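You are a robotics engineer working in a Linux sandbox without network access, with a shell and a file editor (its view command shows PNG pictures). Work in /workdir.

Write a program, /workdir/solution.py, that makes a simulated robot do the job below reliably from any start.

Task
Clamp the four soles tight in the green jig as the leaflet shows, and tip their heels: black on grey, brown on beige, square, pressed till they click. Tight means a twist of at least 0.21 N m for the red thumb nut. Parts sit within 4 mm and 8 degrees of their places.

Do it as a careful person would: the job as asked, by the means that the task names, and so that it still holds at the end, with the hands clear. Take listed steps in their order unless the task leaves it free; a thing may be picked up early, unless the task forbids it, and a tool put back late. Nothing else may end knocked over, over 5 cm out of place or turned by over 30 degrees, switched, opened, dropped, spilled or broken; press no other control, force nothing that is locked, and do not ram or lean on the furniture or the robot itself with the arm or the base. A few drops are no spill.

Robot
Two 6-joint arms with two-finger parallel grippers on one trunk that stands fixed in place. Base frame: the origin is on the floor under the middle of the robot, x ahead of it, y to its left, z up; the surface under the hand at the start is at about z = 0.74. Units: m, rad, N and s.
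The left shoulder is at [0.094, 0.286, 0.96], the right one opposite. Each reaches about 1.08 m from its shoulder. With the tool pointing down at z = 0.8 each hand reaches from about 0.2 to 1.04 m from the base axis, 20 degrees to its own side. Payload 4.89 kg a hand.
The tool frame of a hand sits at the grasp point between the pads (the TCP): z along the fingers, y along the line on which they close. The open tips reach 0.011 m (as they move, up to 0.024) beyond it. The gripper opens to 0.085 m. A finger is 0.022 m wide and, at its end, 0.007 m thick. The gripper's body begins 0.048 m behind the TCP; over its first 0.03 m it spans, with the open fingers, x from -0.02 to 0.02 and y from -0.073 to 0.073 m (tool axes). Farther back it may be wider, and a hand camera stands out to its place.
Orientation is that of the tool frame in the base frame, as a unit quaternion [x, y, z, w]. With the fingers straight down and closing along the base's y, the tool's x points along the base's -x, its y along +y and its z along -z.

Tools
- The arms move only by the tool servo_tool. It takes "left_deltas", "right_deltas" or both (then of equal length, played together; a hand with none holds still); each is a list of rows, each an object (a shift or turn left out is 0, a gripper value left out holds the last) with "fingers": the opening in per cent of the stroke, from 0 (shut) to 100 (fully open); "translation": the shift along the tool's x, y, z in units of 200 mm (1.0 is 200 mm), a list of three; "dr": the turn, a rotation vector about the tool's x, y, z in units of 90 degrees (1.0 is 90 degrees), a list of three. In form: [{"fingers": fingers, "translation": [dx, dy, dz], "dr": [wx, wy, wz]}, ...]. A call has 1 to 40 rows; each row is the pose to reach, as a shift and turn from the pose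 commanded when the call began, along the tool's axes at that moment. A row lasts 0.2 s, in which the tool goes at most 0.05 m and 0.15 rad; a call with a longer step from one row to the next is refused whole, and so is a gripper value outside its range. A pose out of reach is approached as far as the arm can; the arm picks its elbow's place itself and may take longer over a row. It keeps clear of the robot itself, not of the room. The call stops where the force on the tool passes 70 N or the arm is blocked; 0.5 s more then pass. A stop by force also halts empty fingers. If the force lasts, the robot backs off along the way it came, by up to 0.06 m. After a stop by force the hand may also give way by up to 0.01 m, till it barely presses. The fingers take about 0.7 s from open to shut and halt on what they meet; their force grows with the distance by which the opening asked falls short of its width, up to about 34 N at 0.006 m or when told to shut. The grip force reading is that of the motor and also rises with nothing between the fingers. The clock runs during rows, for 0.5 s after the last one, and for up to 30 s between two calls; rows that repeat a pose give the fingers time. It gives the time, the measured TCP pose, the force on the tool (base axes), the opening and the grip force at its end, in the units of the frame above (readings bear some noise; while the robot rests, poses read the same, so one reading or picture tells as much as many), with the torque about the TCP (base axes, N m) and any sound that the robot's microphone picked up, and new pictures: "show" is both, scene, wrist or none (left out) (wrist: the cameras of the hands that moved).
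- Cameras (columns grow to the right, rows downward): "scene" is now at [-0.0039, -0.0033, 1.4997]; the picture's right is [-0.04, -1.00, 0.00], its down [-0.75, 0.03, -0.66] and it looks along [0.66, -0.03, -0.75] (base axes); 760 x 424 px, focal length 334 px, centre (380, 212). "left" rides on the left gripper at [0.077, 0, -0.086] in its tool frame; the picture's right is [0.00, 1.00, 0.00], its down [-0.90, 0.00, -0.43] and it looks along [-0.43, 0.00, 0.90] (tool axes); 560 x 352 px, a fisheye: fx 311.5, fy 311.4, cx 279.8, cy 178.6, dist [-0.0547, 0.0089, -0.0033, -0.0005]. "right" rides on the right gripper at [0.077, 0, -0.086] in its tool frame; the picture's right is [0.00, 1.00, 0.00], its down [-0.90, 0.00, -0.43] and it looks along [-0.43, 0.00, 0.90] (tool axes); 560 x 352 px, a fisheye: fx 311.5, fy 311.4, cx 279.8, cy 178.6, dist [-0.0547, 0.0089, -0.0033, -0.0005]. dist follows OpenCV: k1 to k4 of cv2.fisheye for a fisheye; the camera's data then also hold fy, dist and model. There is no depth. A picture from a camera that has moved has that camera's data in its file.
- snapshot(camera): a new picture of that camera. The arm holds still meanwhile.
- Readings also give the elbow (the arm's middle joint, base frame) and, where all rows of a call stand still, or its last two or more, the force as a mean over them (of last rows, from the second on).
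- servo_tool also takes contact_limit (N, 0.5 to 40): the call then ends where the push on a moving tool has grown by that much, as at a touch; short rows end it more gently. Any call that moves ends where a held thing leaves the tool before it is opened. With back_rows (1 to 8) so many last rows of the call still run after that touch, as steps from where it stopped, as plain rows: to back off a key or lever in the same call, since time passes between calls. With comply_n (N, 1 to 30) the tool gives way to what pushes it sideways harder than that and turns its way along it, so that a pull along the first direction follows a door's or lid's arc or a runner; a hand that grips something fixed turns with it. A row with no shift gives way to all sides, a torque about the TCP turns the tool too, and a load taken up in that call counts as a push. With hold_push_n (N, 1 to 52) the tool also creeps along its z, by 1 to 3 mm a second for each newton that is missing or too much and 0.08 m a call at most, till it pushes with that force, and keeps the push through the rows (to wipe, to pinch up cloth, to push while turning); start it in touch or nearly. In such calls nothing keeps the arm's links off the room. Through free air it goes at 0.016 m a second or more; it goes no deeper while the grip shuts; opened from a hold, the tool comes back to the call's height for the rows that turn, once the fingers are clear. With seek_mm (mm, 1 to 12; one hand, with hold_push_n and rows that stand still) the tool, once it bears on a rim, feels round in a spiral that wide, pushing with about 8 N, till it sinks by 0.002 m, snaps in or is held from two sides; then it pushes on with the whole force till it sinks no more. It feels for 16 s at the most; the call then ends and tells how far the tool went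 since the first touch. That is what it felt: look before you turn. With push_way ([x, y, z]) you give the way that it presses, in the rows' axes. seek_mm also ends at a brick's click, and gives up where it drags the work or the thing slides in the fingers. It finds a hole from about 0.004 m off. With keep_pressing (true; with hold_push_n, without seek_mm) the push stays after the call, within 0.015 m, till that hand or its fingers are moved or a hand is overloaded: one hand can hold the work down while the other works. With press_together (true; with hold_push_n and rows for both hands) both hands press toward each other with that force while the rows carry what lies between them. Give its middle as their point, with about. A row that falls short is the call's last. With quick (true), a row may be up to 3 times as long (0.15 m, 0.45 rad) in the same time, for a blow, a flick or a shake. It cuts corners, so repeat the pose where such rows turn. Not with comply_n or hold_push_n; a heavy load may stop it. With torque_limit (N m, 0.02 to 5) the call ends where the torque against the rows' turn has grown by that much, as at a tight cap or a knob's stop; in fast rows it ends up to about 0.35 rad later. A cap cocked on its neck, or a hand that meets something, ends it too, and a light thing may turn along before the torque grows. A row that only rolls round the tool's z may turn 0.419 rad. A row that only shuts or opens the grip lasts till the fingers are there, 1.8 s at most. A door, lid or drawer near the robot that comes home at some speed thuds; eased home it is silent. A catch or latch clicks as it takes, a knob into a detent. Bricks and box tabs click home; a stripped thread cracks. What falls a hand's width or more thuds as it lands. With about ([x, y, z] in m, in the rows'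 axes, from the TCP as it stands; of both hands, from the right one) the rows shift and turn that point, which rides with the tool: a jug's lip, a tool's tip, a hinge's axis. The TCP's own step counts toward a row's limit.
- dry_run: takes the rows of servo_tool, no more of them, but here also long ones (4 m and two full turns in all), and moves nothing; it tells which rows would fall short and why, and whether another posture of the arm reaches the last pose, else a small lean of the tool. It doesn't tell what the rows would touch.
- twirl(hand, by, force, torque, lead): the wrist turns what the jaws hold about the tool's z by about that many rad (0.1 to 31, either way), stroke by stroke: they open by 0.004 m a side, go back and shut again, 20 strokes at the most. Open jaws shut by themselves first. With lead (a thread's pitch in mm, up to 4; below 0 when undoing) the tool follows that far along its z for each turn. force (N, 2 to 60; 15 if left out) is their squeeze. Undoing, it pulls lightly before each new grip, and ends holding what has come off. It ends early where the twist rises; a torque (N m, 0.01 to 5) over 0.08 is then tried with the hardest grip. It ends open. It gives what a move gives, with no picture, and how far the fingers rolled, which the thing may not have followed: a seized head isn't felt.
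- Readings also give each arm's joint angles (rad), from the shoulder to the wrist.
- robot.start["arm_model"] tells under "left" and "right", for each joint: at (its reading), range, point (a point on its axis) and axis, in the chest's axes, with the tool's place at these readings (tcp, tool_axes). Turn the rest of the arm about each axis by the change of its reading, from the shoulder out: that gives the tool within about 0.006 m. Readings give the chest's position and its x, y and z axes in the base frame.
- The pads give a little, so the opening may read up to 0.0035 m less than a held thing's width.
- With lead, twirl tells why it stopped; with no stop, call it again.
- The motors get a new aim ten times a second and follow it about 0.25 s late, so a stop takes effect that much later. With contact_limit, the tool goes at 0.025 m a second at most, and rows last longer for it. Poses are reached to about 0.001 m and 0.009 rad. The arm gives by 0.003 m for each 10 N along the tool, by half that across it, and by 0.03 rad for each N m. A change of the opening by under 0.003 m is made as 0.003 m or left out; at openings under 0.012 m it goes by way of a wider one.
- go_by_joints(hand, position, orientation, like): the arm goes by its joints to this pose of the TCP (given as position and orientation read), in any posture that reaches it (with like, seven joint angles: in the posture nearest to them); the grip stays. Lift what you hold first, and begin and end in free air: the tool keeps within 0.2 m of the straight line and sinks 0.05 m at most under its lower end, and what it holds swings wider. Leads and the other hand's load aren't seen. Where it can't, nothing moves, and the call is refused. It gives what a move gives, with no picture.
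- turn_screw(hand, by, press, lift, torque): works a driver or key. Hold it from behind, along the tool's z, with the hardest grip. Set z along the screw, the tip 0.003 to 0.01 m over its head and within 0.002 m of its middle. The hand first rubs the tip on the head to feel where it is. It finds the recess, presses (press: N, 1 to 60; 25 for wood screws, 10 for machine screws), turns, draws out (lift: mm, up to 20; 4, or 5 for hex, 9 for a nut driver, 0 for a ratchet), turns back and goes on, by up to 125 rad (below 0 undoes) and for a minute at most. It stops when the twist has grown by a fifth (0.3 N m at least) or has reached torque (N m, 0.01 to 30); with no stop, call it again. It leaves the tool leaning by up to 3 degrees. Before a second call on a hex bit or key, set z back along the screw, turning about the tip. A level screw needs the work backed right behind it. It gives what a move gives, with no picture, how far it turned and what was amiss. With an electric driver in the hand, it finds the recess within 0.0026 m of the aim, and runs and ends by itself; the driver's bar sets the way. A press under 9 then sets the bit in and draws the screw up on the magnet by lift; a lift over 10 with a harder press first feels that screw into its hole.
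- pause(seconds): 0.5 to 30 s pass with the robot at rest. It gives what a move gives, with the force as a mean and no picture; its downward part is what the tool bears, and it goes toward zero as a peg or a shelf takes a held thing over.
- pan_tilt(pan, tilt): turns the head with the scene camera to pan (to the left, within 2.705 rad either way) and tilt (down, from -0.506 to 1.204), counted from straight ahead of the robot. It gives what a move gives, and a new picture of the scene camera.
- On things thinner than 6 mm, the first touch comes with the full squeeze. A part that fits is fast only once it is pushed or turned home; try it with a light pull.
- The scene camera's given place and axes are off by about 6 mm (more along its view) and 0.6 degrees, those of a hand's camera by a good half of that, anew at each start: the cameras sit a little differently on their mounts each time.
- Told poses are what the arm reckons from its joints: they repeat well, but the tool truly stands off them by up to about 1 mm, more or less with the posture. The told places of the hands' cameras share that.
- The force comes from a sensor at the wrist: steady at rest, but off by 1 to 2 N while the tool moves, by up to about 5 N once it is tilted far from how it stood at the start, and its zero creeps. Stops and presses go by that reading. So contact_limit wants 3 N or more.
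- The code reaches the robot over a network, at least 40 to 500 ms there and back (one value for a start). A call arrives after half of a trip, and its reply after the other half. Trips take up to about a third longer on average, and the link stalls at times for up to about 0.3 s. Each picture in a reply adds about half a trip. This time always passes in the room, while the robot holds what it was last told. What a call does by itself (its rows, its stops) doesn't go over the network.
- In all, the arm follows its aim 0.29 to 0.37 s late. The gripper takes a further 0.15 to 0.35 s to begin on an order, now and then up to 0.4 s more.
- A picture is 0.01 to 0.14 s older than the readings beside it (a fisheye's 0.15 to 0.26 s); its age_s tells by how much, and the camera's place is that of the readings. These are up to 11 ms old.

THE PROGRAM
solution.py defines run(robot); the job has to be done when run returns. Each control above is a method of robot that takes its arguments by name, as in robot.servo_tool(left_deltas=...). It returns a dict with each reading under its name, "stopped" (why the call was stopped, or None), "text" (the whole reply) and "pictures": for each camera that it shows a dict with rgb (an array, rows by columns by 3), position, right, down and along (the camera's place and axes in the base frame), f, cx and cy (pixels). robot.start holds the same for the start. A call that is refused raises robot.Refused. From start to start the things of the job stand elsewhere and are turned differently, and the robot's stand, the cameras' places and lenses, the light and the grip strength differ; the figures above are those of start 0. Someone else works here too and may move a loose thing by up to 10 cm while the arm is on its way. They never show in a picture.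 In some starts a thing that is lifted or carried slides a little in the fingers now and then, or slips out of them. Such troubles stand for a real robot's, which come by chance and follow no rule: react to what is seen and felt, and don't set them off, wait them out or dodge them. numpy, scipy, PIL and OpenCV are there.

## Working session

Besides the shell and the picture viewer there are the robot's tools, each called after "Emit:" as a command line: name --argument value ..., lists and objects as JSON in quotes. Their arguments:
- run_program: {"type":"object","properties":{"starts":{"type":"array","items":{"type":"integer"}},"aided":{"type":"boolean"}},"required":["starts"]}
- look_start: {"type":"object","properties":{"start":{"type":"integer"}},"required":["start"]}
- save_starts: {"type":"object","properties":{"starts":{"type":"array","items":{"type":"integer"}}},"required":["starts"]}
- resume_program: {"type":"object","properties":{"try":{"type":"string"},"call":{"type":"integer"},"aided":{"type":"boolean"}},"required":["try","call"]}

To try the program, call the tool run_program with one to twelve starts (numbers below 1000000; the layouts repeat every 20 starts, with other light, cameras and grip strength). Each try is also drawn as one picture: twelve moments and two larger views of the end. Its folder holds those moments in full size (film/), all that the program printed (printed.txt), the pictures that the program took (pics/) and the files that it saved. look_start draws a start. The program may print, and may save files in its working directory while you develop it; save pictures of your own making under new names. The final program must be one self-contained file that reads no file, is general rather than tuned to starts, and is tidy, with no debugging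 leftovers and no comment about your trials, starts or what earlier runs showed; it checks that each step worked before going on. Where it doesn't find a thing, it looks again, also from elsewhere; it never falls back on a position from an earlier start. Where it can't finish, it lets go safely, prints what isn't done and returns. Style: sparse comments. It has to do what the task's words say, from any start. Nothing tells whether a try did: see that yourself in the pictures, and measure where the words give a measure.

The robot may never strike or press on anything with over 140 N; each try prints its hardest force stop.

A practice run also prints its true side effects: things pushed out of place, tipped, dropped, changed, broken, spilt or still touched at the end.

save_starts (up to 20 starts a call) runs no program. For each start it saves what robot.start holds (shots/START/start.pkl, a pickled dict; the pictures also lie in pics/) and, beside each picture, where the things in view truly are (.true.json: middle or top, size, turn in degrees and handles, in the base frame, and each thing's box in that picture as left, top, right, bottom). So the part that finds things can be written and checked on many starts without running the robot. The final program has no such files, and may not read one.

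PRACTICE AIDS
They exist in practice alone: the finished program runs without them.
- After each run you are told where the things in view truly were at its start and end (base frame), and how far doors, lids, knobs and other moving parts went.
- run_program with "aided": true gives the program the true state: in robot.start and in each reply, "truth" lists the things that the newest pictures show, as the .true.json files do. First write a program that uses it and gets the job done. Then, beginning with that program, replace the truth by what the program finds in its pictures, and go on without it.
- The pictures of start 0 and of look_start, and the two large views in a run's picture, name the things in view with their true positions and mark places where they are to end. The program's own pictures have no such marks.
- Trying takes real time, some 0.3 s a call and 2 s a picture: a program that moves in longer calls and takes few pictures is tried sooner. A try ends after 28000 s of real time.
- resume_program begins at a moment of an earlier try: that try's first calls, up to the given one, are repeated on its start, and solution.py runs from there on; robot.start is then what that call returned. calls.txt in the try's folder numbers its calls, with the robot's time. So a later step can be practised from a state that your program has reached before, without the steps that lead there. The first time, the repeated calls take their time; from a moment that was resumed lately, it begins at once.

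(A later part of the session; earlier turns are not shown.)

```bash
cd /workdir && cat src/d_arm.py src/e_terrain.py src/f_bench.py dev/exp_survey.py dev/build.sh
```

```text
# ---------------------------------------------------------------- arms

class Arm:
    def __init__(self, robot, side):
        self.robot, self.side = robot, side
        self.outward = 1 if side == "left" else -1
        self.model = {key: np.array(value, float) for key, value in robot.start["arm_model"][side].items()}
        self.chest = rigid(np.array(robot.start["chest axes"]).T, robot.start["chest position"])
        self.lens = Lens(robot.start["pictures"][side], robot.start[side + "_position"])
        self.take(robot.start)
        self.aim = self.pose
        self.sight = self.jig = self.load = None
        self.parked = False

    def take(self, reply):
        self.reply = reply
        turn = Rotation.from_quat(reply[self.side + "_orientation"]).as_matrix()
        self.pose = rigid(turn, reply[self.side + "_position"])
        self.joints = np.array(reply[self.side + "_joint angles"], float)
        self.opening = reply[self.side + "_gripper_width"]
        self.force = np.array(reply[self.side + "_contact_force"], float)
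        self.torque = np.array(reply[self.side + "_wrist_torque"], float)
        self.stopped = reply["stopped"] or ""

    def forward(self, joints):
        pose, axes, points = self.chest, [], []
        for axis, point, angle in zip(self.model["axis"], self.model["point"], joints - self.model["at"]):
            axes.append(pose[:3, :3] @ axis)
            points.append(apply(pose, point))
            turn = turned(axis * angle)
            pose = pose @ rigid(turn, point - turn @ point)
        return pose @ rigid(self.model["tool_axes"].T, self.model["tcp"]), np.array(axes), np.array(points)

    def posture(self, goal):
        """Joint angles for this tool pose, well within their ranges, or None."""
        joints = self.model["at"].copy()
        joints[6] = joints[0] + self.outward * tool_angles(goal)[0]
        for _ in range(30):
            pose, axes, points = self.forward(joints)
            error = np.r_[goal[:3, 3] - pose[:3, 3], turn_of(goal @ inverse(pose))]
            if np.abs(error).max() < 1e-3:
                joints[6] = wrapped(joints[6])
                low, high = self.model["range"].T
                free = (low < high) * 0.04
                easy = joints[3] > 0.35 and abs(joints[5] - math.pi / 2) < 1.25 and points[4:6, 2].min() > TABLE + 0.1
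                return joints if easy and (joints >= low + free).all() and (joints <= high - free).all() else None
            jacobian = np.hstack([np.cross(axes, pose[:3, 3] - points), axes]).T
            step = jacobian.T @ np.linalg.solve(jacobian @ jacobian.T + 1e-4 * np.eye(6), error)
            joints += step / max(1, np.abs(step).max() / 0.4)
        return None

    def coordinates(self, pose, joints=None):
        """Place and angles of a tool pose, its yaw counted as the wrist has to turn."""
        joints = self.posture(pose) if joints is None else joints
        if joints is None:
            raise Trouble("a place is out of reach")
        angles = tool_angles(pose)
        wrist = self.outward * (joints[6] - joints[0])
        angles[0] = wrist + wrapped(angles[0] - wrist)
        return np.r_[pose[:3, 3], angles]

    def here(self):
        return self.coordinates(self.aim, self.joints)

    def servo(self, rows, **options):
        try:
            self.take(self.robot.servo_tool(**{self.side + "_deltas": rows}, **options))
        except self.robot.Refused as refusal:
            raise Trouble(f"a move was refused: {refusal}")
        if self.stopped:
            self.aim = self.pose

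    def follow(self, corners, step=0.04, opening=None, rest=2, show=None, **options):
        """Goes through these coordinates in straight legs, resting at each; tells whether it got there unstopped."""
        poses, last = [], self.here()
        for corner in corners:
            change = np.abs(corner - last)
            if change.max() > 1e-6 or corner is corners[-1]:
                count = max(1, math.ceil(max(np.linalg.norm(change[:3]) / step, change[3:].sum() / 0.14)))
                poses += [tool_pose(row[:3], *row[3:]) for row in np.linspace(last, corner, count + 1)[1:]]
                poses += poses[-1:] * rest
                last = corner
        while poses:
            batch, poses = poses[:40], poses[40:]
            rows = []
            for pose in batch:
                change = inverse(self.aim) @ pose
                rows.append({"translation": (change[:3, 3] / 0.2).tolist(),
                             "dr": (turn_of(change) / (math.pi / 2)).tolist()})
                if opening is not None:
                    rows[-1]["fingers"] = 100 * opening / FULL_OPENING
            self.aim = batch[-1]
            self.servo(rows, **options, **({"show": show} if show and not poses else {}))
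            if self.stopped:
                return False
        if np.abs(self.pose - self.aim)[:3, 3].max() > 0.003:
            self.aim = self.pose
        return True

    def shift(self, by, **options):
        return self.follow([self.here() + np.r_[by, 0, 0, 0]], **options)

    def settle(self, goal, within=0.0005):
        """Takes out what the tool stands off the goal in free air."""
        for _ in range(3):
            off = goal[:3, 3] - self.pose[:3, 3]
            twist = turn_of(goal @ inverse(self.pose))
            if np.abs(off).max() < within and np.abs(twist).max() < 10 * within:
                break
            aim = rigid(turned(twist) @ self.aim[:3, :3], self.aim[:3, 3] + off)
            self.follow([self.coordinates(aim, self.joints)], rest=1)

    def grip(self, opening):
        aim = self.aim
        for _ in range(3):
            self.servo([{"fingers": 100 * opening / FULL_OPENING}])
            if not self.stopped:
                break
        self.aim = aim

    def picture(self):
        if self.side not in self.reply.get("pictures", {}):
            self.servo([{}], show="wrist")
        self.sight = View(self.reply["pictures"][self.side], self.lens, self.pose, self.opening)
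        return self.sight

    def sees(self, tool, points):
        """Whether the camera would show all these points with the tool at that pose."""
        return self.sight.shows(apply(self.sight.tool @ inverse(tool), points)).min() > 0.5

    def eye(self, tool):
        return apply(tool @ inverse(self.sight.tool), self.sight.eye)


# ---------------------------------------------------------------- room to move

class Terrain:
    """Heights of all that stands on the table."""
    CELL = 0.001
    CORNER = np.array([0.1, -0.95])
    SIZE = np.array([1250, 1900])

    def __init__(self, solids):
        heights = np.full(self.SIZE, TABLE, np.float32)
        for solid in sorted(solids, key=lambda points: points[:, 2].max()):
            outline = cv2.convexHull(np.ascontiguousarray(self.cells(solid)[:, ::-1]))
            cv2.fillConvexPoly(heights, outline, float(solid[:, 2].max()))
        self.grown = {0: heights}

    def cells(self, points):
        return np.rint((points[..., :2] - self.CORNER) / self.CELL).astype(np.int32)

    def heights(self, points, margin=0):
        """The top of everything within margin (mm) of each point."""
        if margin not in self.grown:
            disc = cv2.getStructuringElement(cv2.MORPH_ELLIPSE, (2 * margin + 1,) * 2)
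            self.grown[margin] = cv2.dilate(self.grown[0], disc)
        cells = np.clip(self.cells(points), 0, self.SIZE - 1)
        return self.grown[margin][cells[..., 0], cells[..., 1]]

    def headroom(self, points, margin=0):
        return float((points[..., 2] - self.heights(points, margin)).min())

    def clearance(self, points):
        """The widest margin (mm) with which the points are free; below 0, how deep they dip in."""
        for margin in (9, 6, 4, 3, 2, 1, 0):
            room = self.headroom(points, margin)
            if room > 0.001:
                return margin
        return 1000 * room - 1

    def level(self, corners, points, gap):
        """The lowest height of the tool at which it passes along these coordinates."""
        level = TABLE
        for first, last in zip(corners, corners[1:]):
            length = apart(first, last) + 0.12 * np.abs(last - first)[3:].sum()
            for row in np.linspace(first, last, math.ceil(length / 0.012) + 1):
                level = max(level, gap - self.headroom(apply(tool_pose([*row[:2], 0], *row[3:]), points), 9))
        return level


def route(arm, goal, terrain, points, gap, lanes=()):
    """Corners of a low and short way to the goal: up, across (straight or along a lane of constant x), down."""
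    start, end = arm.here(), arm.coordinates(goal)
    best, lowest = None, math.inf
    for lane in (None, *lanes):
        corners = [start, end] if lane is None else [start, np.r_[lane, start[1:]], np.r_[lane, end[1:]], end]
        level = terrain.level(corners, points, gap)
        cost = max(level, min(start[2], end[2])) + 0.02 * sum(map(apart, corners, corners[1:]))
        corners = [np.r_[corner[:2], max(corner[2], level), corner[3:]] for corner in corners]
        if cost < lowest and all(arm.posture(tool_pose(row[:3], *row[3:])) is not None for row in corners[1:]):
            best, lowest = corners, cost
    if best is None:
        raise Trouble("there is no free way")
    return best + [end]


# ---------------------------------------------------------------- looking

# Where an arm looks from: ahead of and outward from the jig, height over the table, outward yaw, pitch.
JIG_VIEWS = ((-0.04, 0.03, 0.24, 0.0, -0.3), (-0.04, 0.05, 0.17, 1.5, 0.0), (-0.04, -0.02, 0.17, -1.5, 0.0),
             (0.09, 0.08, 0.17, 0.0, -0.1))
SIDE_VIEWS = ((-0.2, 0.12, 0.24, 0.0, -0.2), (-0.12, 0.34, 0.24, 0.0, -0.2), (0.02, 0.38, 0.24, 0.0, -0.2),
              (0.17, 0.37, 0.26, 0.0, -0.2), (0.15, 0.33, 0.2, -1.3, 0.0))
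CLUTTER_HEIGHTS = (0.03, 0.06, 0.09, 0.12)


class Bench:
    """What is known of the table, and the looking that keeps it so."""

    def __init__(self, robot):
        self.robot = robot
        self.arms = [Arm(robot, "left"), Arm(robot, "right")]
        kinds = itertools.product(("grey", "beige"), ("left", "right"))
        self.soles = [Sole(hand, colour, slot) for (colour, hand), slot in zip(kinds, SLOTS)]
        self.bar, self.leaflet = Bar("clamp bar"), Leaflet("leaflet")
        self.nuts = [Nut("red nut") for _ in STUDS]
        self.tips = [Tip(colour) for colour in ("black", "black", "brown", "brown")]
        self.parts = self.soles + [self.bar] + self.nuts + self.tips
        self.things = [self.leaflet, Holder("tip holder")] + self.parts
        self.jig = self.table = self.bare = None
        self.clutter, self.mistaken, self.rounds = [], [], 0

    def terrain(self, *without):
        solids = list(self.clutter)
        if self.jig is not None:
            wall = self.table[:, 0].max() - 0.005
            solids += [apply(self.jig, solid) for solid in JIG_SOLIDS] + [box((wall, 2), (-2, 2), (TABLE, 1.5))]
        return Terrain(solids + [solid for thing in self.things if thing not in without for solid in thing.standing()])

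    def on_table(self, place, margin):
        return cv2.pointPolygonTest(self.table, (float(place[0]), float(place[1])), True) > margin

    def park(self, arm):
        if not arm.parked:
            self.go(arm, tool_pose([0.42, 0.6 * arm.outward, 1.0]), aside=True)
            arm.parked = True

    def go(self, arm, goal, opening=FULL_OPENING, aside=False, **options):
        """Brings the empty hand to the goal, the other one out of its way first."""
        if not aside:
            self.park(self.arms[arm is self.arms[0]])
        arm.parked = False
        points = np.vstack([hand_points(opening), hand_points(min(arm.opening, FULL_OPENING))])
        corners = route(arm, goal, self.terrain(), points, 0.015, self.lanes())
        if abs(opening - arm.opening) > 0.003 and corners[0][2] > arm.pose[2, 3] + 0.002:
            arm.follow(corners[:1], rest=0)
        if not arm.follow(corners, opening=opening, **options):
            raise Trouble(f"the {arm.side} arm was stopped on its way")

    def lanes(self):
        return () if self.jig is None else self.jig[0, 3] + np.array([0.04, -0.13, -0.17])

    def look_from(self, arm, goal):
        self.go(arm, goal, show="wrist")
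        return arm.picture()

    def find_jig(self):
        """Takes the jig, the table's outline and the leaflet roughly from the head camera."""
        self.clutter = [box((0, 2), (-2, 2), (TABLE, TABLE + CLUTTER_HEIGHTS[-1]))]
        for arm in self.arms:
            self.park(arm)
        for pan, nod in ((0.0, 0.8), (0.3, 0.7), (-0.3, 0.7)):
            view = View(self.robot.pan_tilt(pan=pan, tilt=nod)["pictures"]["scene"])
            plan = Plan([view], (0.15, -0.95), (1.35, 0.95), 0.004)
            jigs = plan.matches([(PLATE, "jig")], np.radians(np.arange(-20, 21, 2)), [JIG_TOP], 0.4)
            if jigs:
                self.table = plan.extent(plan.layer("table", TABLE) + plan.layer("jig", TABLE) > 0.5)
                self.jig = jigs[0][0]
                self.search(self.leaflet, plan)
                if self.leaflet.pose is not None:
                    return
        raise Trouble("the jig or its leaflet is not to be seen")

    def tour(self, arm, stops):
        views, terrain = [], self.terrain()
        aside = 0.03 * (self.rounds > 0) * np.array([math.cos(2.4 * self.rounds), math.sin(2.4 * self.rounds)])
        for x, y, height, yaw, pitch in stops:
            place = np.r_[self.jig[:2, 3] + aside + [x, y * arm.outward], TABLE + height]
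            for inward in np.arange(0, 0.25, 0.02):
                pose = tool_pose(place + inward * ([0.2, 0.42 * arm.outward, place[2]] - place) / 0.7, yaw * arm.outward, pitch)
                if terrain.headroom(apply(pose, hand_points(FULL_OPENING)), 9) > 0 and arm.posture(pose) is not None:
                    views.append(self.look_from(arm, pose))
                    break
        return views

    def survey(self):
        """Looks the whole table over with both hands and seeks all that is missing."""
        views, self.mistaken = [], []
        for arm in self.arms:
            views += self.tour(arm, JIG_VIEWS)
            if arm.jig is None:
                jig, share = calibrate([view for view in views if view.lens is arm.lens], self.jig)
                if share < 0.5:
                    raise Trouble("the marks on the jig are unclear")
                self.jig = arm.jig = jig
            views += self.tour(arm, SIDE_VIEWS)
        self.rounds += 1
        self.jig = placed((self.arms[0].jig + self.arms[1].jig)[:3, 3] / 2, heading(self.arms[0].jig + self.arms[1].jig))
        low, high = self.table.min(0), np.minimum(self.table.max(0), [2, self.jig[1, 3] + 0.7])
        plans = {cell: Plan(views, low - 0.04, high + 0.04, cell) for cell in (0.002, 0.004)}
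        self.leaflet.pose = locate(views, self.leaflet, self.leaflet.pose)[0]
        for thing in self.things:
            if thing.pose is None:
                self.search(thing, plans[thing.cell])
        self.map_clutter(plans[0.004])

    def map_clutter(self, plan):
        """Carves out what else stands on the table: nothing does where a view shows the bare top behind."""
        known = self.terrain_of(self.things).heights(plan.grid(TABLE), 14) > TABLE + 0.001
        inside = np.zeros(known.shape, np.uint8)
        cv2.fillConvexPoly(inside, np.rint((self.table - plan.low) / plan.cell)[:, ::-1].astype(np.int32), 1)
        inside = cv2.erode(inside, np.ones((9, 9))) > 0
        bare, seen = plan.bare(TABLE)
        self.bare = plan.grid(TABLE)[cv2.erode((bare & inside).astype(np.uint8), np.ones((9, 9))) > 0]
        self.clutter, blocked = [], inside & seen & ~known
        for below, height in zip((0, *CLUTTER_HEIGHTS), CLUTTER_HEIGHTS):
            blocked = blocked & ~plan.bare(TABLE + below)[0]
            blocked = cv2.morphologyEx(blocked.astype(np.uint8), cv2.MORPH_OPEN, np.ones((3, 3))) > 0
            self.clutter += plan.strips(blocked, TABLE + height)

    def terrain_of(self, things):
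        return Terrain([solid for thing in things for solid in thing.standing()])

    def search(self, thing, plan):
        """Gives the thing the best pose that the plan's views offer and that nothing else takes."""
        thing.pose, best = None, 0
        solid = self.terrain_of(self.things)
        taken = [other.place for other in self.things if other.pose is not None and type(other) is type(thing)]
        taken += [place for name, place in self.mistaken if name == thing.name]
        if isinstance(thing, Tip):
            taken += [apply(sole.pose, RING) for sole in self.soles if sole.pose is not None]

        def allowed(pose):
            buried = isinstance(thing, Small) and solid.heights(pose[:3, 3]) > pose[2, 3] + 0.03
            return self.on_table(pose[:3, 3], -0.01) and not buried

        for pose, score in plan.matches(thing.marks, thing.yaws, thing.levels, 0.25, allowed):
            if score + 1.8 < best:
                break
            pose, share = locate(plan.views, thing, pose)
            free = solid.headroom(pose[None, :3, 3]) > -0.006 or not isinstance(thing, Small)
            free &= all(np.linalg.norm(pose[:3, 3] - place) > 0.008 for place in taken)
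            if free and share > 0.7 * thing.support and score + 2 * share > best:
                thing.pose, best = pose, score + 2 * share

    def viewpoints(self, arm, thing, near):
        """Two free tool poses with all the thing's parts in sight from different sides, the first close to near."""
        targets = middles(thing, thing.pose)
        middle, hand = targets.mean(0), hand_points(FULL_OPENING)
        patches = np.vstack([circle(target, 0.016, 6) for target in targets])
        terrain, others = self.terrain(), self.terrain(thing)
        yaw, pitch, _ = tool_angles(near)
        options = []
        for turn, lean, back in itertools.product(np.radians(np.arange(-180, 180, 30)), (0, 0.25, 0.5, -0.25), (0, 0.03, 0.06, 0.1)):
            pose = tool_pose(middle, yaw + turn, lean) @ placed([0, 0, -thing.distance - back])
            if arm.sees(pose, patches):
                lines = np.linspace(targets + 0.006 * UP, np.tile(arm.eye(pose), (len(targets), 1)), 40)
                hidden = others.headroom(lines[1:].reshape(-1, 3)) < 0
                options.append((0.4 * abs(turn) + abs(lean - pitch) + 0.5 * abs(lean) + 12 * back + 2 * hidden, pose))
        chosen, ways = [], []
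        for _, pose in sorted(options, key=lambda option: option[0]):
            way = (arm.eye(pose) - middle) / np.linalg.norm(arm.eye(pose) - middle)
            if (all(way @ other < math.cos(0.3) for other in ways) and terrain.headroom(apply(pose, hand), 9) > 0.008
                    and arm.posture(pose) is not None):
                chosen.append(pose)
                ways.append(way)
                if len(chosen) == 2:
                    break
        return chosen

    def inspect(self, arm, thing, near=None):
        """Measures the thing from close by, ending near the given tool pose; seeks it round about if it is gone."""
        for _ in range(3):
            poses = self.viewpoints(arm, thing, arm.pose if near is None else near)
            if not poses:
                raise Trouble(f"the {thing.name} is out of sight")
            views = [self.look_from(arm, pose) for pose in (poses if near is None else poses[::-1])]
            pose, share = locate(views, thing, thing.pose)
            if share > thing.support:
                moved = np.linalg.norm(pose[:3, 3] - thing.place)
                thing.pose = pose
                if moved < 0.015:
                    return
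            elif thing.fast:
                near = arm.pose @ placed([0, 0, 0], 0.8)
            else:
                self.seek_near(thing, views)
        if not thing.fast:
            self.lose(thing)
        raise Trouble(f"the {thing.name} is not to be made out")

    def seek_near(self, thing, views):
        place = thing.place
        self.search(thing, Plan(views, place - 0.3, place + 0.3, thing.cell))
        if thing.pose is None:
            self.mistaken.append((thing.name, place))
            raise Trouble(f"the {thing.name} is gone")

    def lose(self, thing):
        self.mistaken.append((thing.name, thing.place))
        thing.pose = None


import pickle, time
def run(robot):
    bench = Bench(robot)
    shots = []
    old = Arm.picture
    def pic(self):
        v = old(self); shots.append(dict(tag='survey', side=self.side, pic=self.reply['pictures'][self.side], tool=self.pose, w=self.opening, truth=self.reply['truth'])); return v
    Arm.picture = pic
    oldp = robot.pan_tilt
    scene = []
    class R:
        def pan_tilt(s, **k): r = oldp(**k); scene.append(r['pictures']['scene']); return r
    bench.robot = R()
    try:
        bench.find_jig()
        print('jig', bench.jig[:2, 3], heading(bench.jig), 'leaflet', bench.leaflet.place, 'table', bench.table.min(0), bench.table.max(0))
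        t = time.time()
        bench.survey()
        print(time.time() - t)
        for t in bench.things: print(t.name, None if t.pose is None else np.round(t.place, 3))
    finally:
        pickle.dump(dict(start=dict(robot.start), data=shots, scene=scene), open('data.pkl', 'wb'))
#!/bin/bash
cd /workdir; cat src/*.py > solution.py; for f in "$@"; do cat dev/$f >> solution.py; done; python3 -m py_compile solution.py
```

View /workdir/start0/pics/000_scene.png

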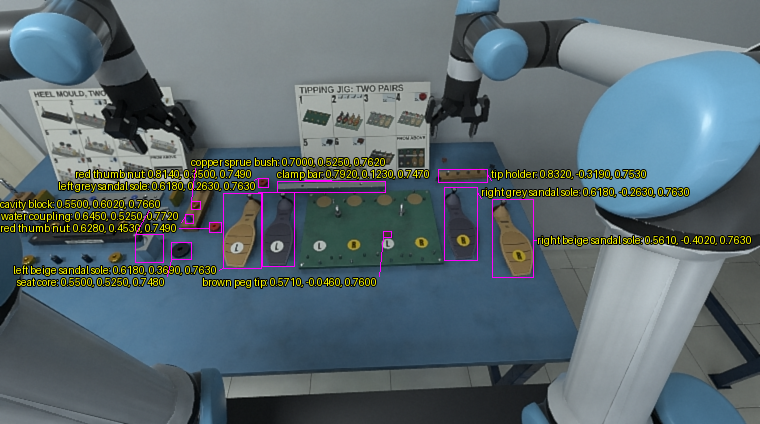

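```bash
cd /workdir && cat dev/base0.py dev/exp_build.py dev/exp_nut.py dev/exp_tip.py; cat dev/data.py dev/ev1.py dev/ev2.py dev/show.py dev/mont.py dev/dmont.py dev/lib.py summ.py
```

```text
import math, pickle, json
import numpy as np, cv2
np.set_printoptions(suppress=True, linewidth=200)
from scipy.spatial.transform import Rotation as Rot, Slerp

DOWN = Rot.from_quat([0, 1, 0, 0])
def down(yaw=0., pitch=0., roll=0.):
    return Rot.from_euler('z', yaw) * Rot.from_euler('y', -pitch) * Rot.from_euler('x', roll) * DOWN

class Arm:
    def __init__(s, robot, side, W):
        s.robot, s.side, s.W = robot, side, W
        s.sync()
    def sync(s): s.cp, s.cR = s.p, s.R
    @property
    def p(s): return np.array(s.W['r'][s.side + '_position'], float)
    @property
    def R(s): return Rot.from_quat(s.W['r'][s.side + '_orientation'])
    @property
    def F(s): return np.array(s.W['r'][s.side + '_contact_force'], float)
    @property
    def T(s): return np.array(s.W['r'][s.side + '_wrist_torque'], float)
    @property
    def w(s): return s.W['r'][s.side + '_gripper_width']
    def rows(s, p, R, step=0.045, fingers=None):
        p0, R0 = s.cp, s.cR
        d = R0.inv().apply(np.asarray(p) - p0); w = (R0.inv() * R).as_rotvec()
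        n = max(1, math.ceil(np.linalg.norm(d) / step), math.ceil(np.linalg.norm(w) / 0.14))
        out = []
        for i in range(1, n + 1):
            r = {'translation': (d * i / n / 0.2).tolist(), 'dr': (w * i / n / (math.pi / 2)).tolist()}
            if fingers is not None: r['fingers'] = fingers
            out.append(r)
        return out
    def log(s, what):
        r = s.W['r']
        extra = [l for l in r['text'].split('\n') if not l.startswith(('left_', 'right_', 'chest', 'head', 't:', 'left joints', 'right joints'))]
        print(s.side[0], what, 'p', np.round(s.p, 4), 'err', np.round((s.p - s.cp) * 1000, 1), 'rot', np.round((s.R * s.cR.inv()).as_rotvec(), 3), 't', r['t'], 'F', s.F, 'T', s.T, 'w', s.w, 'g', r[s.side+'_grasp_force'], (r["stopped"] or "")[:70], [e for e in extra if e != r["stopped"]] or "")
    def servo(s, rows, **k):
        r = s.robot.servo_tool(**{s.side + '_deltas': rows}, **k)
        s.W['r'] = r
        return r
    def move(s, p, R=None, step=0.045, fingers=None, **k):
        R = s.cR if R is None else R
        r = s.servo(s.rows(p, R, step, fingers), **k)
        s.cp, s.cR = np.array(p, float), R
        s.log('move')
        if r['stopped'] or 'hold_push_n' in k: s.sync()
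        return r
    def by(s, d, **k): return s.move(s.cp + np.array(d), **k)
    def grip(s, w):
        r = s.servo([{'fingers': min(100, w / 0.085 * 100)}]); s.log('grip'); return r
    def snap(s, name):
        r = s.robot.snapshot(camera=s.side)
        pickle.dump({'r': r, 'p': s.p, 'q': s.R.as_quat(), 'w': s.w}, open(name + '.pkl', 'wb'))
        return r
def ext(w): return 0.011 + math.sqrt(0.05749**2 - (w/2 - 0.0055)**2) - 0.044
def truth(r, name):
    return [t for t in r.get('truth', []) if name in t['name']]
def show(r, name):
    for t in truth(r, name): print('   TRUTH', t['name'], t['centre'], t['yaw'], t['tilt'], t['foot_top_z'], {k: v for k, v in t.items() if k not in ('name','centre','yaw','tilt','foot_top_z','size','box')} or '')

def exact(A, p):
    p = np.array(p, float)
    for i in range(3):
        e = p - A.p
        if np.abs(e).max() < 0.0006: break
        A.move(A.cp + e)
def tr(A, name):
    return truth(A.snap('tmp'), name)[0]
def run(robot):
    W = {'r': robot.start}
    L, R = Arm(robot, 'left', W), Arm(robot, 'right', W)
    yaw = math.radians(11)
    R.move([0.571, -0.046, 0.84], down(yaw), fingers=35)
    R.move([0.571, -0.046, 0.7854], step=0.02)
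    R.grip(0.0)
    R.by([0, 0, 0.04], step=0.02)
    R.move([0.43, -0.25, 0.81], down())
    R.move([0.43, -0.25, 0.777])
    R.by([0, 0, -0.012], step=0.001, contact_limit=3)
    R.grip(0.03)
    R.by([0, 0, 0.08])
    for A, c, yaw, y, name in ((R, (0.618, -0.263), -1, 0.0475, 'right grey'), (R, (0.561, -0.402), 0, -0.1425, 'right beige'), (L, (0.618, 0.263), 2, 0.1425, 'left grey'), (L, (0.618, 0.369), -1, -0.0475, 'left beige')):
        yaw = math.radians(yaw)
        g = np.array(c) + 0.016 * np.array([math.cos(yaw), math.sin(yaw)])
        A.move([*g, 0.86], down(yaw), fingers=98)
        A.move([*g, 0.74 + ext(0.045) + 0.002], step=0.03)
        A.grip(0.0)
        A.by([0, 0, 0.08], step=0.03)
        A.move([0.635, y, A.cp[2]], down(), step=0.03)
        A.move([0.635, y, 0.752 + ext(0.045) + 0.02], step=0.02)
        t = tr(A, name); print(t)
        exact(A, A.p + np.array([0.6185 - t['centre'][0], y - t['centre'][1], 0]))
        A.by([0, 0, -0.025], step=0.002, contact_limit=5)
        A.grip(0.08)
        show(A.by([0, 0, 0.09]), name)
        if 'beige' in name: A.move([0.6, 0.35 if A is L else -0.35, 0.95])
    L.move([0.792, 0.123, 0.85], down(math.pi/2), fingers=42); L.snap('b0')
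    L.move([0.792, 0.123, 0.79], step=0.02)
    L.move([0.792, 0.123, 0.74 + ext(0.024) + 0.002], step=0.003, contact_limit=4)
    L.grip(0)
    L.by([0, 0, 0.01], step=0.01)
    L.by([-0.01, 0, 0.06], step=0.02); show(L.snap('b3'), 'bar')
    L.move([0.657, 0.0, L.cp[2]], step=0.02); show(L.snap('b4'), 'bar')
    L.move([0.657, 0.0, 0.794 + ext(0.024) + 0.003 + 0.003], step=0.02); show(L.snap('b5'), 'bar')
    t = tr(L, 'bar')
    exact(L, L.p + np.array([0.6575 - t['centre'][0], - t['centre'][1], 0]))
    L.by([0, 0, -0.04], step=0.002, contact_limit=6); show(L.snap('b6'), 'bar')
    L.grip(0.035)
    L.by([0, 0, 0.1]); r = L.snap('b7'); show(r, 'bar'); show(r, 'leaflet'); show(r, 'sole')

def near(r, name, p):
    t = min(truth(r, name), key=lambda t: np.hypot(t['centre'][0]-p[0], t['centre'][1]-p[1]))
    print('   TRUTH', t['name'], t['centre'], t['yaw'], t['tilt'], t['foot_top_z'], {k: v for k, v in t.items() if k not in ('name','centre','yaw','tilt','foot_top_z','size','box')} or '')
    return t
def run(robot):
    W = {'r': robot.pause(seconds=0.5)}
    L, R = Arm(robot, 'left', W), Arm(robot, 'right', W)
    for k, (src, y) in enumerate((((0.814, 0.35), 0.095), ((0.628, 0.453), -0.095))):
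        L.move([*src, 0.88], down(0), fingers=55)
        L.move([*src, 0.74 + ext(0.03) + 0.004], step=0.03)
        L.grip(0)
        L.by([0, 0, 0.08], step=0.03)
        L.move([0.657, y, L.cp[2]], step=0.03)
        L.move([0.657, y, 0.794 + ext(0.03) + 0.004 + 0.005], step=0.03); t = near(L.snap('n2'), 'nut', L.p)
        L.by([0.6575 - t['centre'][0], y - t['centre'][1], 0]); t = near(L.snap('n2'), 'nut', L.p)
        L.by([0, 0, -0.02], step=0.001, contact_limit=4); near(L.snap('n3'), 'nut', L.p)
        L.servo([{}] * 5, hold_push_n=10, seek_mm=3); L.log('seek'); L.sync(); near(L.snap('n3b'), 'nut', L.p)
        L.by([0, 0, -0.012], step=0.001, contact_limit=6); near(L.snap('n3c'), 'nut', L.p)
        for i in range(8):
            r = robot.twirl(hand='left', by=9, force=15, torque=0.3, lead=1.25); W['r'] = r; L.log('twirl'); L.sync()
            print([k for k in r if not k.startswith(('left_', 'right_'))])
            near(L.snap('n4_%d_%d' % (k, i)), 'nut', L.p)
            if r['stopped']: break
        L.grip(0.05)
        L.by([0, 0, 0.08]); r = L.snap('n5_%d' % k); show(r, 'nut'); show(r, 'bar'); show(r, 'sole')
        L.move(L.cp, down(0) if False else L.cR)
        print(L.R.as_quat(), W['r']['left_joint angles'])

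def near(r, name, p):
    t = min(truth(r, name), key=lambda t: np.hypot(t['centre'][0]-p[0], t['centre'][1]-p[1]))
    print('   TRUTH', t['name'], t['centre'], t['yaw'], t['tilt'], t['foot_top_z'], {k: v for k, v in t.items() if k not in ('name','centre','yaw','tilt','foot_top_z','size','box')} or '')
    return t
def run(robot):
    W = {'r': robot.pause(seconds=0.5)}
    L, R = Arm(robot, 'left', W), Arm(robot, 'right', W)
    L.move([0.6, 0.35, 0.95], down())
    for k, (src, yaw, y, mode) in enumerate((((0.806, -0.231), 64 - 90, 0.1425, 0), ((0.862, -0.427), -114 + 90, 0.0475, 1), ((0.904, -0.268), -12, -0.0475, 2), ((0.43, -0.25), 0, -0.1425, 3))):
        R.move([*src, 0.86], down(math.radians(yaw)), fingers=35)
        R.move([*src, 0.757 + 0.0164], step=0.02)
        R.grip(0)
        R.by([0, 0, 0.09], step=0.03)
        R.move([0.7243, y, R.cp[2]], down(), step=0.03)
        R.move([0.7243, y, 0.798 + 0.017 + 0.0164 + 0.004], step=0.03); t = near(R.snap('t%d_a' % k), 'tip', R.p)
        R.by([0.7243 - t['centre'][0] + (0.002 if mode == 2 else 0), y - t['centre'][1] + (0.001 if mode == 1 else 0), 0]); r = R.snap('t%d_b' % k); near(r, 'tip', R.p); near(r, 'sole', R.p)
        R.by([0, 0, -0.02], step=0.001, contact_limit=3); near(R.snap('t%d_c' % k), 'tip', R.p)
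        R.servo([{}] * 5, hold_push_n=10, seek_mm=3); R.log('seek'); R.sync(); near(R.snap('t%d_d' % k), 'tip', R.p)
        R.grip(0.03)
        R.by([0, 0, 0.025]); near(R.snap('t%d_e' % k), 'tip', R.p)
        R.grip(0)
        R.by([0, 0, -0.03], step=0.002, contact_limit=3); near(R.snap('t%d_f' % k), 'tip', R.p)
        for f in (15, 25, 35, 45):
            R.servo([{}] * 10, hold_push_n=f); R.log('press %d' % f); R.sync(); near(R.snap('t%d_g%d' % (k, f)), 'tip', R.p)
        R.by([0, 0, 0.06]); r = R.snap('t%d_h' % k); near(r, 'tip', R.p); near(r, 'sole', R.p)
import sys,pickle,glob,json,time,numpy as np,cv2; sys.path.insert(0,'/workdir/dev')
import lib; M=lib.load(); from merged import *
from mont import mont
np.set_printoptions(precision=2,suppress=True,linewidth=200)
off=json.load(open('/workdir/dev/off.json'))
FILES=sorted(glob.glob('/workdir/runs/01[789]*/data.pkl'))
class Set:
    def __init__(s,n,calib=True):
        D=pickle.load(open(FILES[n],'rb')); s.n=n; s.start=D['start']
        s.jig=placed([.657+off[str(n)][0],off[str(n)][1],.752])
        s.lens={k:Lens(s.start['pictures'][k],s.start[k+'_position']) for k in('left','right')}
        if calib:
            C=pickle.load(open('/workdir/dev/calib.pkl','rb'))[n]
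            for k in s.lens: s.lens[k].mount=C[k][0]
            s.jigs={k:C[k][1] for k in C}
        s.data=D['data']
        for x in s.data:
            v=x['view']=View(x['pic'],s.lens[x['side']],x['tool'],x['w']); v.truth=x['truth']; v.tag=x['tag']; v.side=x['side']
    def views(s,tag='',side=None): return [x['view'] for x in s.data if (tag in str(x['tag']) if isinstance(tag,str) else tag==x['tag']) and side in(None,x['side'])]
    def things(s,tag='survey'):
        T={}
        for v in s.views(tag):
            for t in v.truth: T[t['name'],tuple(np.round(t['centre'],2))]=t
        return list(T.values())
from data import *
def mk(): return [Sole('left','grey',0),Sole('right','grey',1),Sole('left','beige',2),Sole('right','beige',3),Bar('bar'),Nut('nut'),Tip('black'),Tip('brown'),Holder('holder'),Leaflet('leaflet')]
def truths(S,th):
    key={'bar':'clamp bar','nut':'red thumb','holder':'tip holder','leaflet':'tipping leaflet','black tip':'black peg','brown tip':'brown peg'}.get(th.name,th.name[:-5])
    out=[]
    for t in S.things():
        if key not in t['name']: continue
        P=placed(t['centre'],np.radians(t['yaw']))
        if isinstance(th,Sole): P=P@placed([0,.0012 if 'left' in th.name else -.0012,-.023],np.pi)
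        if isinstance(th,Nut): P=P@placed([0,0,.0033])
        if isinstance(th,Tip): P=P@placed([0,0,.006])
        if isinstance(th,Holder): P=P@placed([0,0,-.013])
        if isinstance(th,Leaflet): P=P@placed([0,0,0],np.pi/2)@placed([-.0965,0,-.1325])
        out.append(P)
    return out
if __name__=='__main__':
  for n in map(int,sys.argv[1:]):
    S=Set(n); vs=S.views('survey'); o=S.jig[:3,3]; t0=time.time()
    plans={c:Plan(vs,o+[-.4,-.6,0],o+[.45,.62,0],c) for c in(.002,.004)}
    print('==',n)
    for th in mk():
        T=truths(S,th); line=th.name.ljust(16)
        for P,sc in plans[th.cell].matches(th.marks,th.yaws,th.levels,.2,5):
            Q,q=fit(nearest_views(vs,th,P),P,th.parts,th.leeway,(8,4,2,2))
            d=min([np.linalg.norm(Q[:3,3]-t[:3,3]) for t in T]+[9])
            line+=' [%.2f q%.2f %s]'%(sc,q,'e%.1f'%(d*1000) if d<.02 else 'FALSE %.2f,%.2f'%tuple(Q[:2,3]-o[:2]))
        print(line,'' if T else 'no truth')
    print('%.1fs'%(time.time()-t0))
from ev1 import *
from collections import defaultdict
R=defaultdict(list); rng=np.random.default_rng(0)
mode=sys.argv[1]
for n in range(20):
    S=Set(n)
    for th in mk():
        if len(sys.argv)>2 and not any(a in th.name for a in sys.argv[2:]): continue
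        for T in truths(S,th):
            if mode=='close':
                vs=[v for v in S.views() if isinstance(v.tag,tuple) and np.linalg.norm(np.array(v.tag[1][:2])-T[:2,3])<.005]
                if not vs: continue
            else: vs=S.views('survey')
            G=T@placed([*rng.normal(0,.0015,2),0],rng.normal(0,.2 if 'tip' in th.name else .01))
            Q,q=locate(vs,th,G)
            E=inverse(T)@Q; e=np.r_[E[:3,3]*1000,np.degrees(turn_of(E))]
            if 'nut' in th.name: e[5]=0
            if 'tip' in th.name: e[5]=wrapped(e[5],90)
            R[th.name].append(np.r_[e,q])
            if np.abs(e[:3]).max()>2.2 or q<.5: print(n,th.name,e,'q%.2f'%q)
for k,a in R.items():
    a=np.array(a); print(k.ljust(17),len(a),np.median(a,0),np.std(a,0))
from data import *
def crop(v,th,P,half=40,size=240,like=None):
    c=v.project(middles(th,P).mean(0)); k=size/(2*half)
    src=v.rgb[:,:,::-1] if like is None else np.repeat(likeness(v.tones,like)[...,None],3,2)*255
    A=np.array([[k,0,size/2-k*c[0]],[0,k,size/2-k*c[1]]])
    im=cv2.warpAffine(np.ascontiguousarray(src),A,(size,size),flags=cv2.INTER_CUBIC).clip(0,255).astype(np.uint8)
    for solid,col in th.parts_at(P):
        pts,px,nr=outline(v,P,solid)
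        for p in px: cv2.circle(im,tuple(np.rint(A@np.r_[p,1]).astype(int)),1,(0,0,255),-1)
        e=Edges(v,P,solid,col,2)
        if len(e.points):
            for p in v.project(apply(P,e.points))-e.misses(P)[:,None]*e.normals: cv2.circle(im,tuple(np.rint(A@np.r_[p,1]).astype(int)),1,(0,255,0),-1)
    return im
def sheet(ims,cols,out='v/m.png'):
    ims=list(ims)
    while len(ims)%cols: ims.append(ims[0]*0)
    cv2.imwrite(out,np.vstack([np.hstack(ims[i:i+cols]) for i in range(0,len(ims),cols)]))
import sys,pickle,cv2,numpy as np
def load(f):
    if f.endswith('.png'): return cv2.imread(f)
    d=pickle.load(open(f,'rb')); r=d.get('r',d)
    p=list(r['pictures'].values())[0]
    return p['rgb'][:,:,::-1].copy()
def mont(out,files,cols=2,scale=1.5,rot=True):
    ims=[]
    for f in files:
        im=load(f) if isinstance(f,str) else f
        if rot: im=np.ascontiguousarray(im[::-1,::-1])
        im=cv2.resize(im,None,fx=scale,fy=scale,interpolation=cv2.INTER_CUBIC)
        if isinstance(f,str): cv2.putText(im,f.split('/')[-1],(5,18),0,.55,(0,255,255),1)
        ims.append(im)
    h=max(i.shape[0] for i in ims); w=max(i.shape[1] for i in ims)
    ims=[cv2.copyMakeBorder(i,0,h-i.shape[0],0,w-i.shape[1],0) for i in ims]
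    while len(ims)%cols: ims.append(np.zeros_like(ims[0]))
    cv2.imwrite(out,np.vstack([np.hstack(ims[i:i+cols]) for i in range(0,len(ims),cols)]))
if __name__=='__main__':
    mont(sys.argv[1],sys.argv[4:],int(sys.argv[2]),float(sys.argv[3]))
import sys,pickle,numpy as np; sys.path.insert(0,'/workdir/dev')
from mont import mont
d=pickle.load(open(sys.argv[1],'rb'))['data']
sel=[x for x in d if sys.argv[2] in str(x['tag'])]
print([(x['side'],x['tag']) for x in sel])
mont('v/m.png',[x['pic']['rgb'][:,:,::-1] for x in sel],int(sys.argv[3]),float(sys.argv[4]))
import glob,sys,types
def load():
    src=''.join(open(f).read() for f in sorted(glob.glob('/workdir/src/*.py')))
    open('/workdir/dev/merged.py','w').write(src)
    sys.path.insert(0,'/workdir/dev')
    import merged; return merged
import json,pickle,glob,sys
for i in range(20):
    th={}
    for c in ('scene','left','right'):
        for t in json.load(open(f'shots/{i}/pics/000_{c}.true.json'))['things']:
            th[(t['name'],tuple(t['centre']))]=t
    d=pickle.load(open(f'shots/{i}/start.pkl','rb'))
    print('---',i,d['left_position'],d['right_position'],d['head pan, tilt'],d['chest position'])
    s=''
    for (n,c),t in th.items():
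        if any(k in n for k in ('sole','bar','nut','tip','jig')):
            s+=f"{n.replace(' sandal sole','').replace(' peg','').replace('red thumb ','')}:({c[0]:.3f},{c[1]:.3f},{c[2]:.3f}) {t['yaw']:.0f} t{t['tilt']}; "
    print(s)
```

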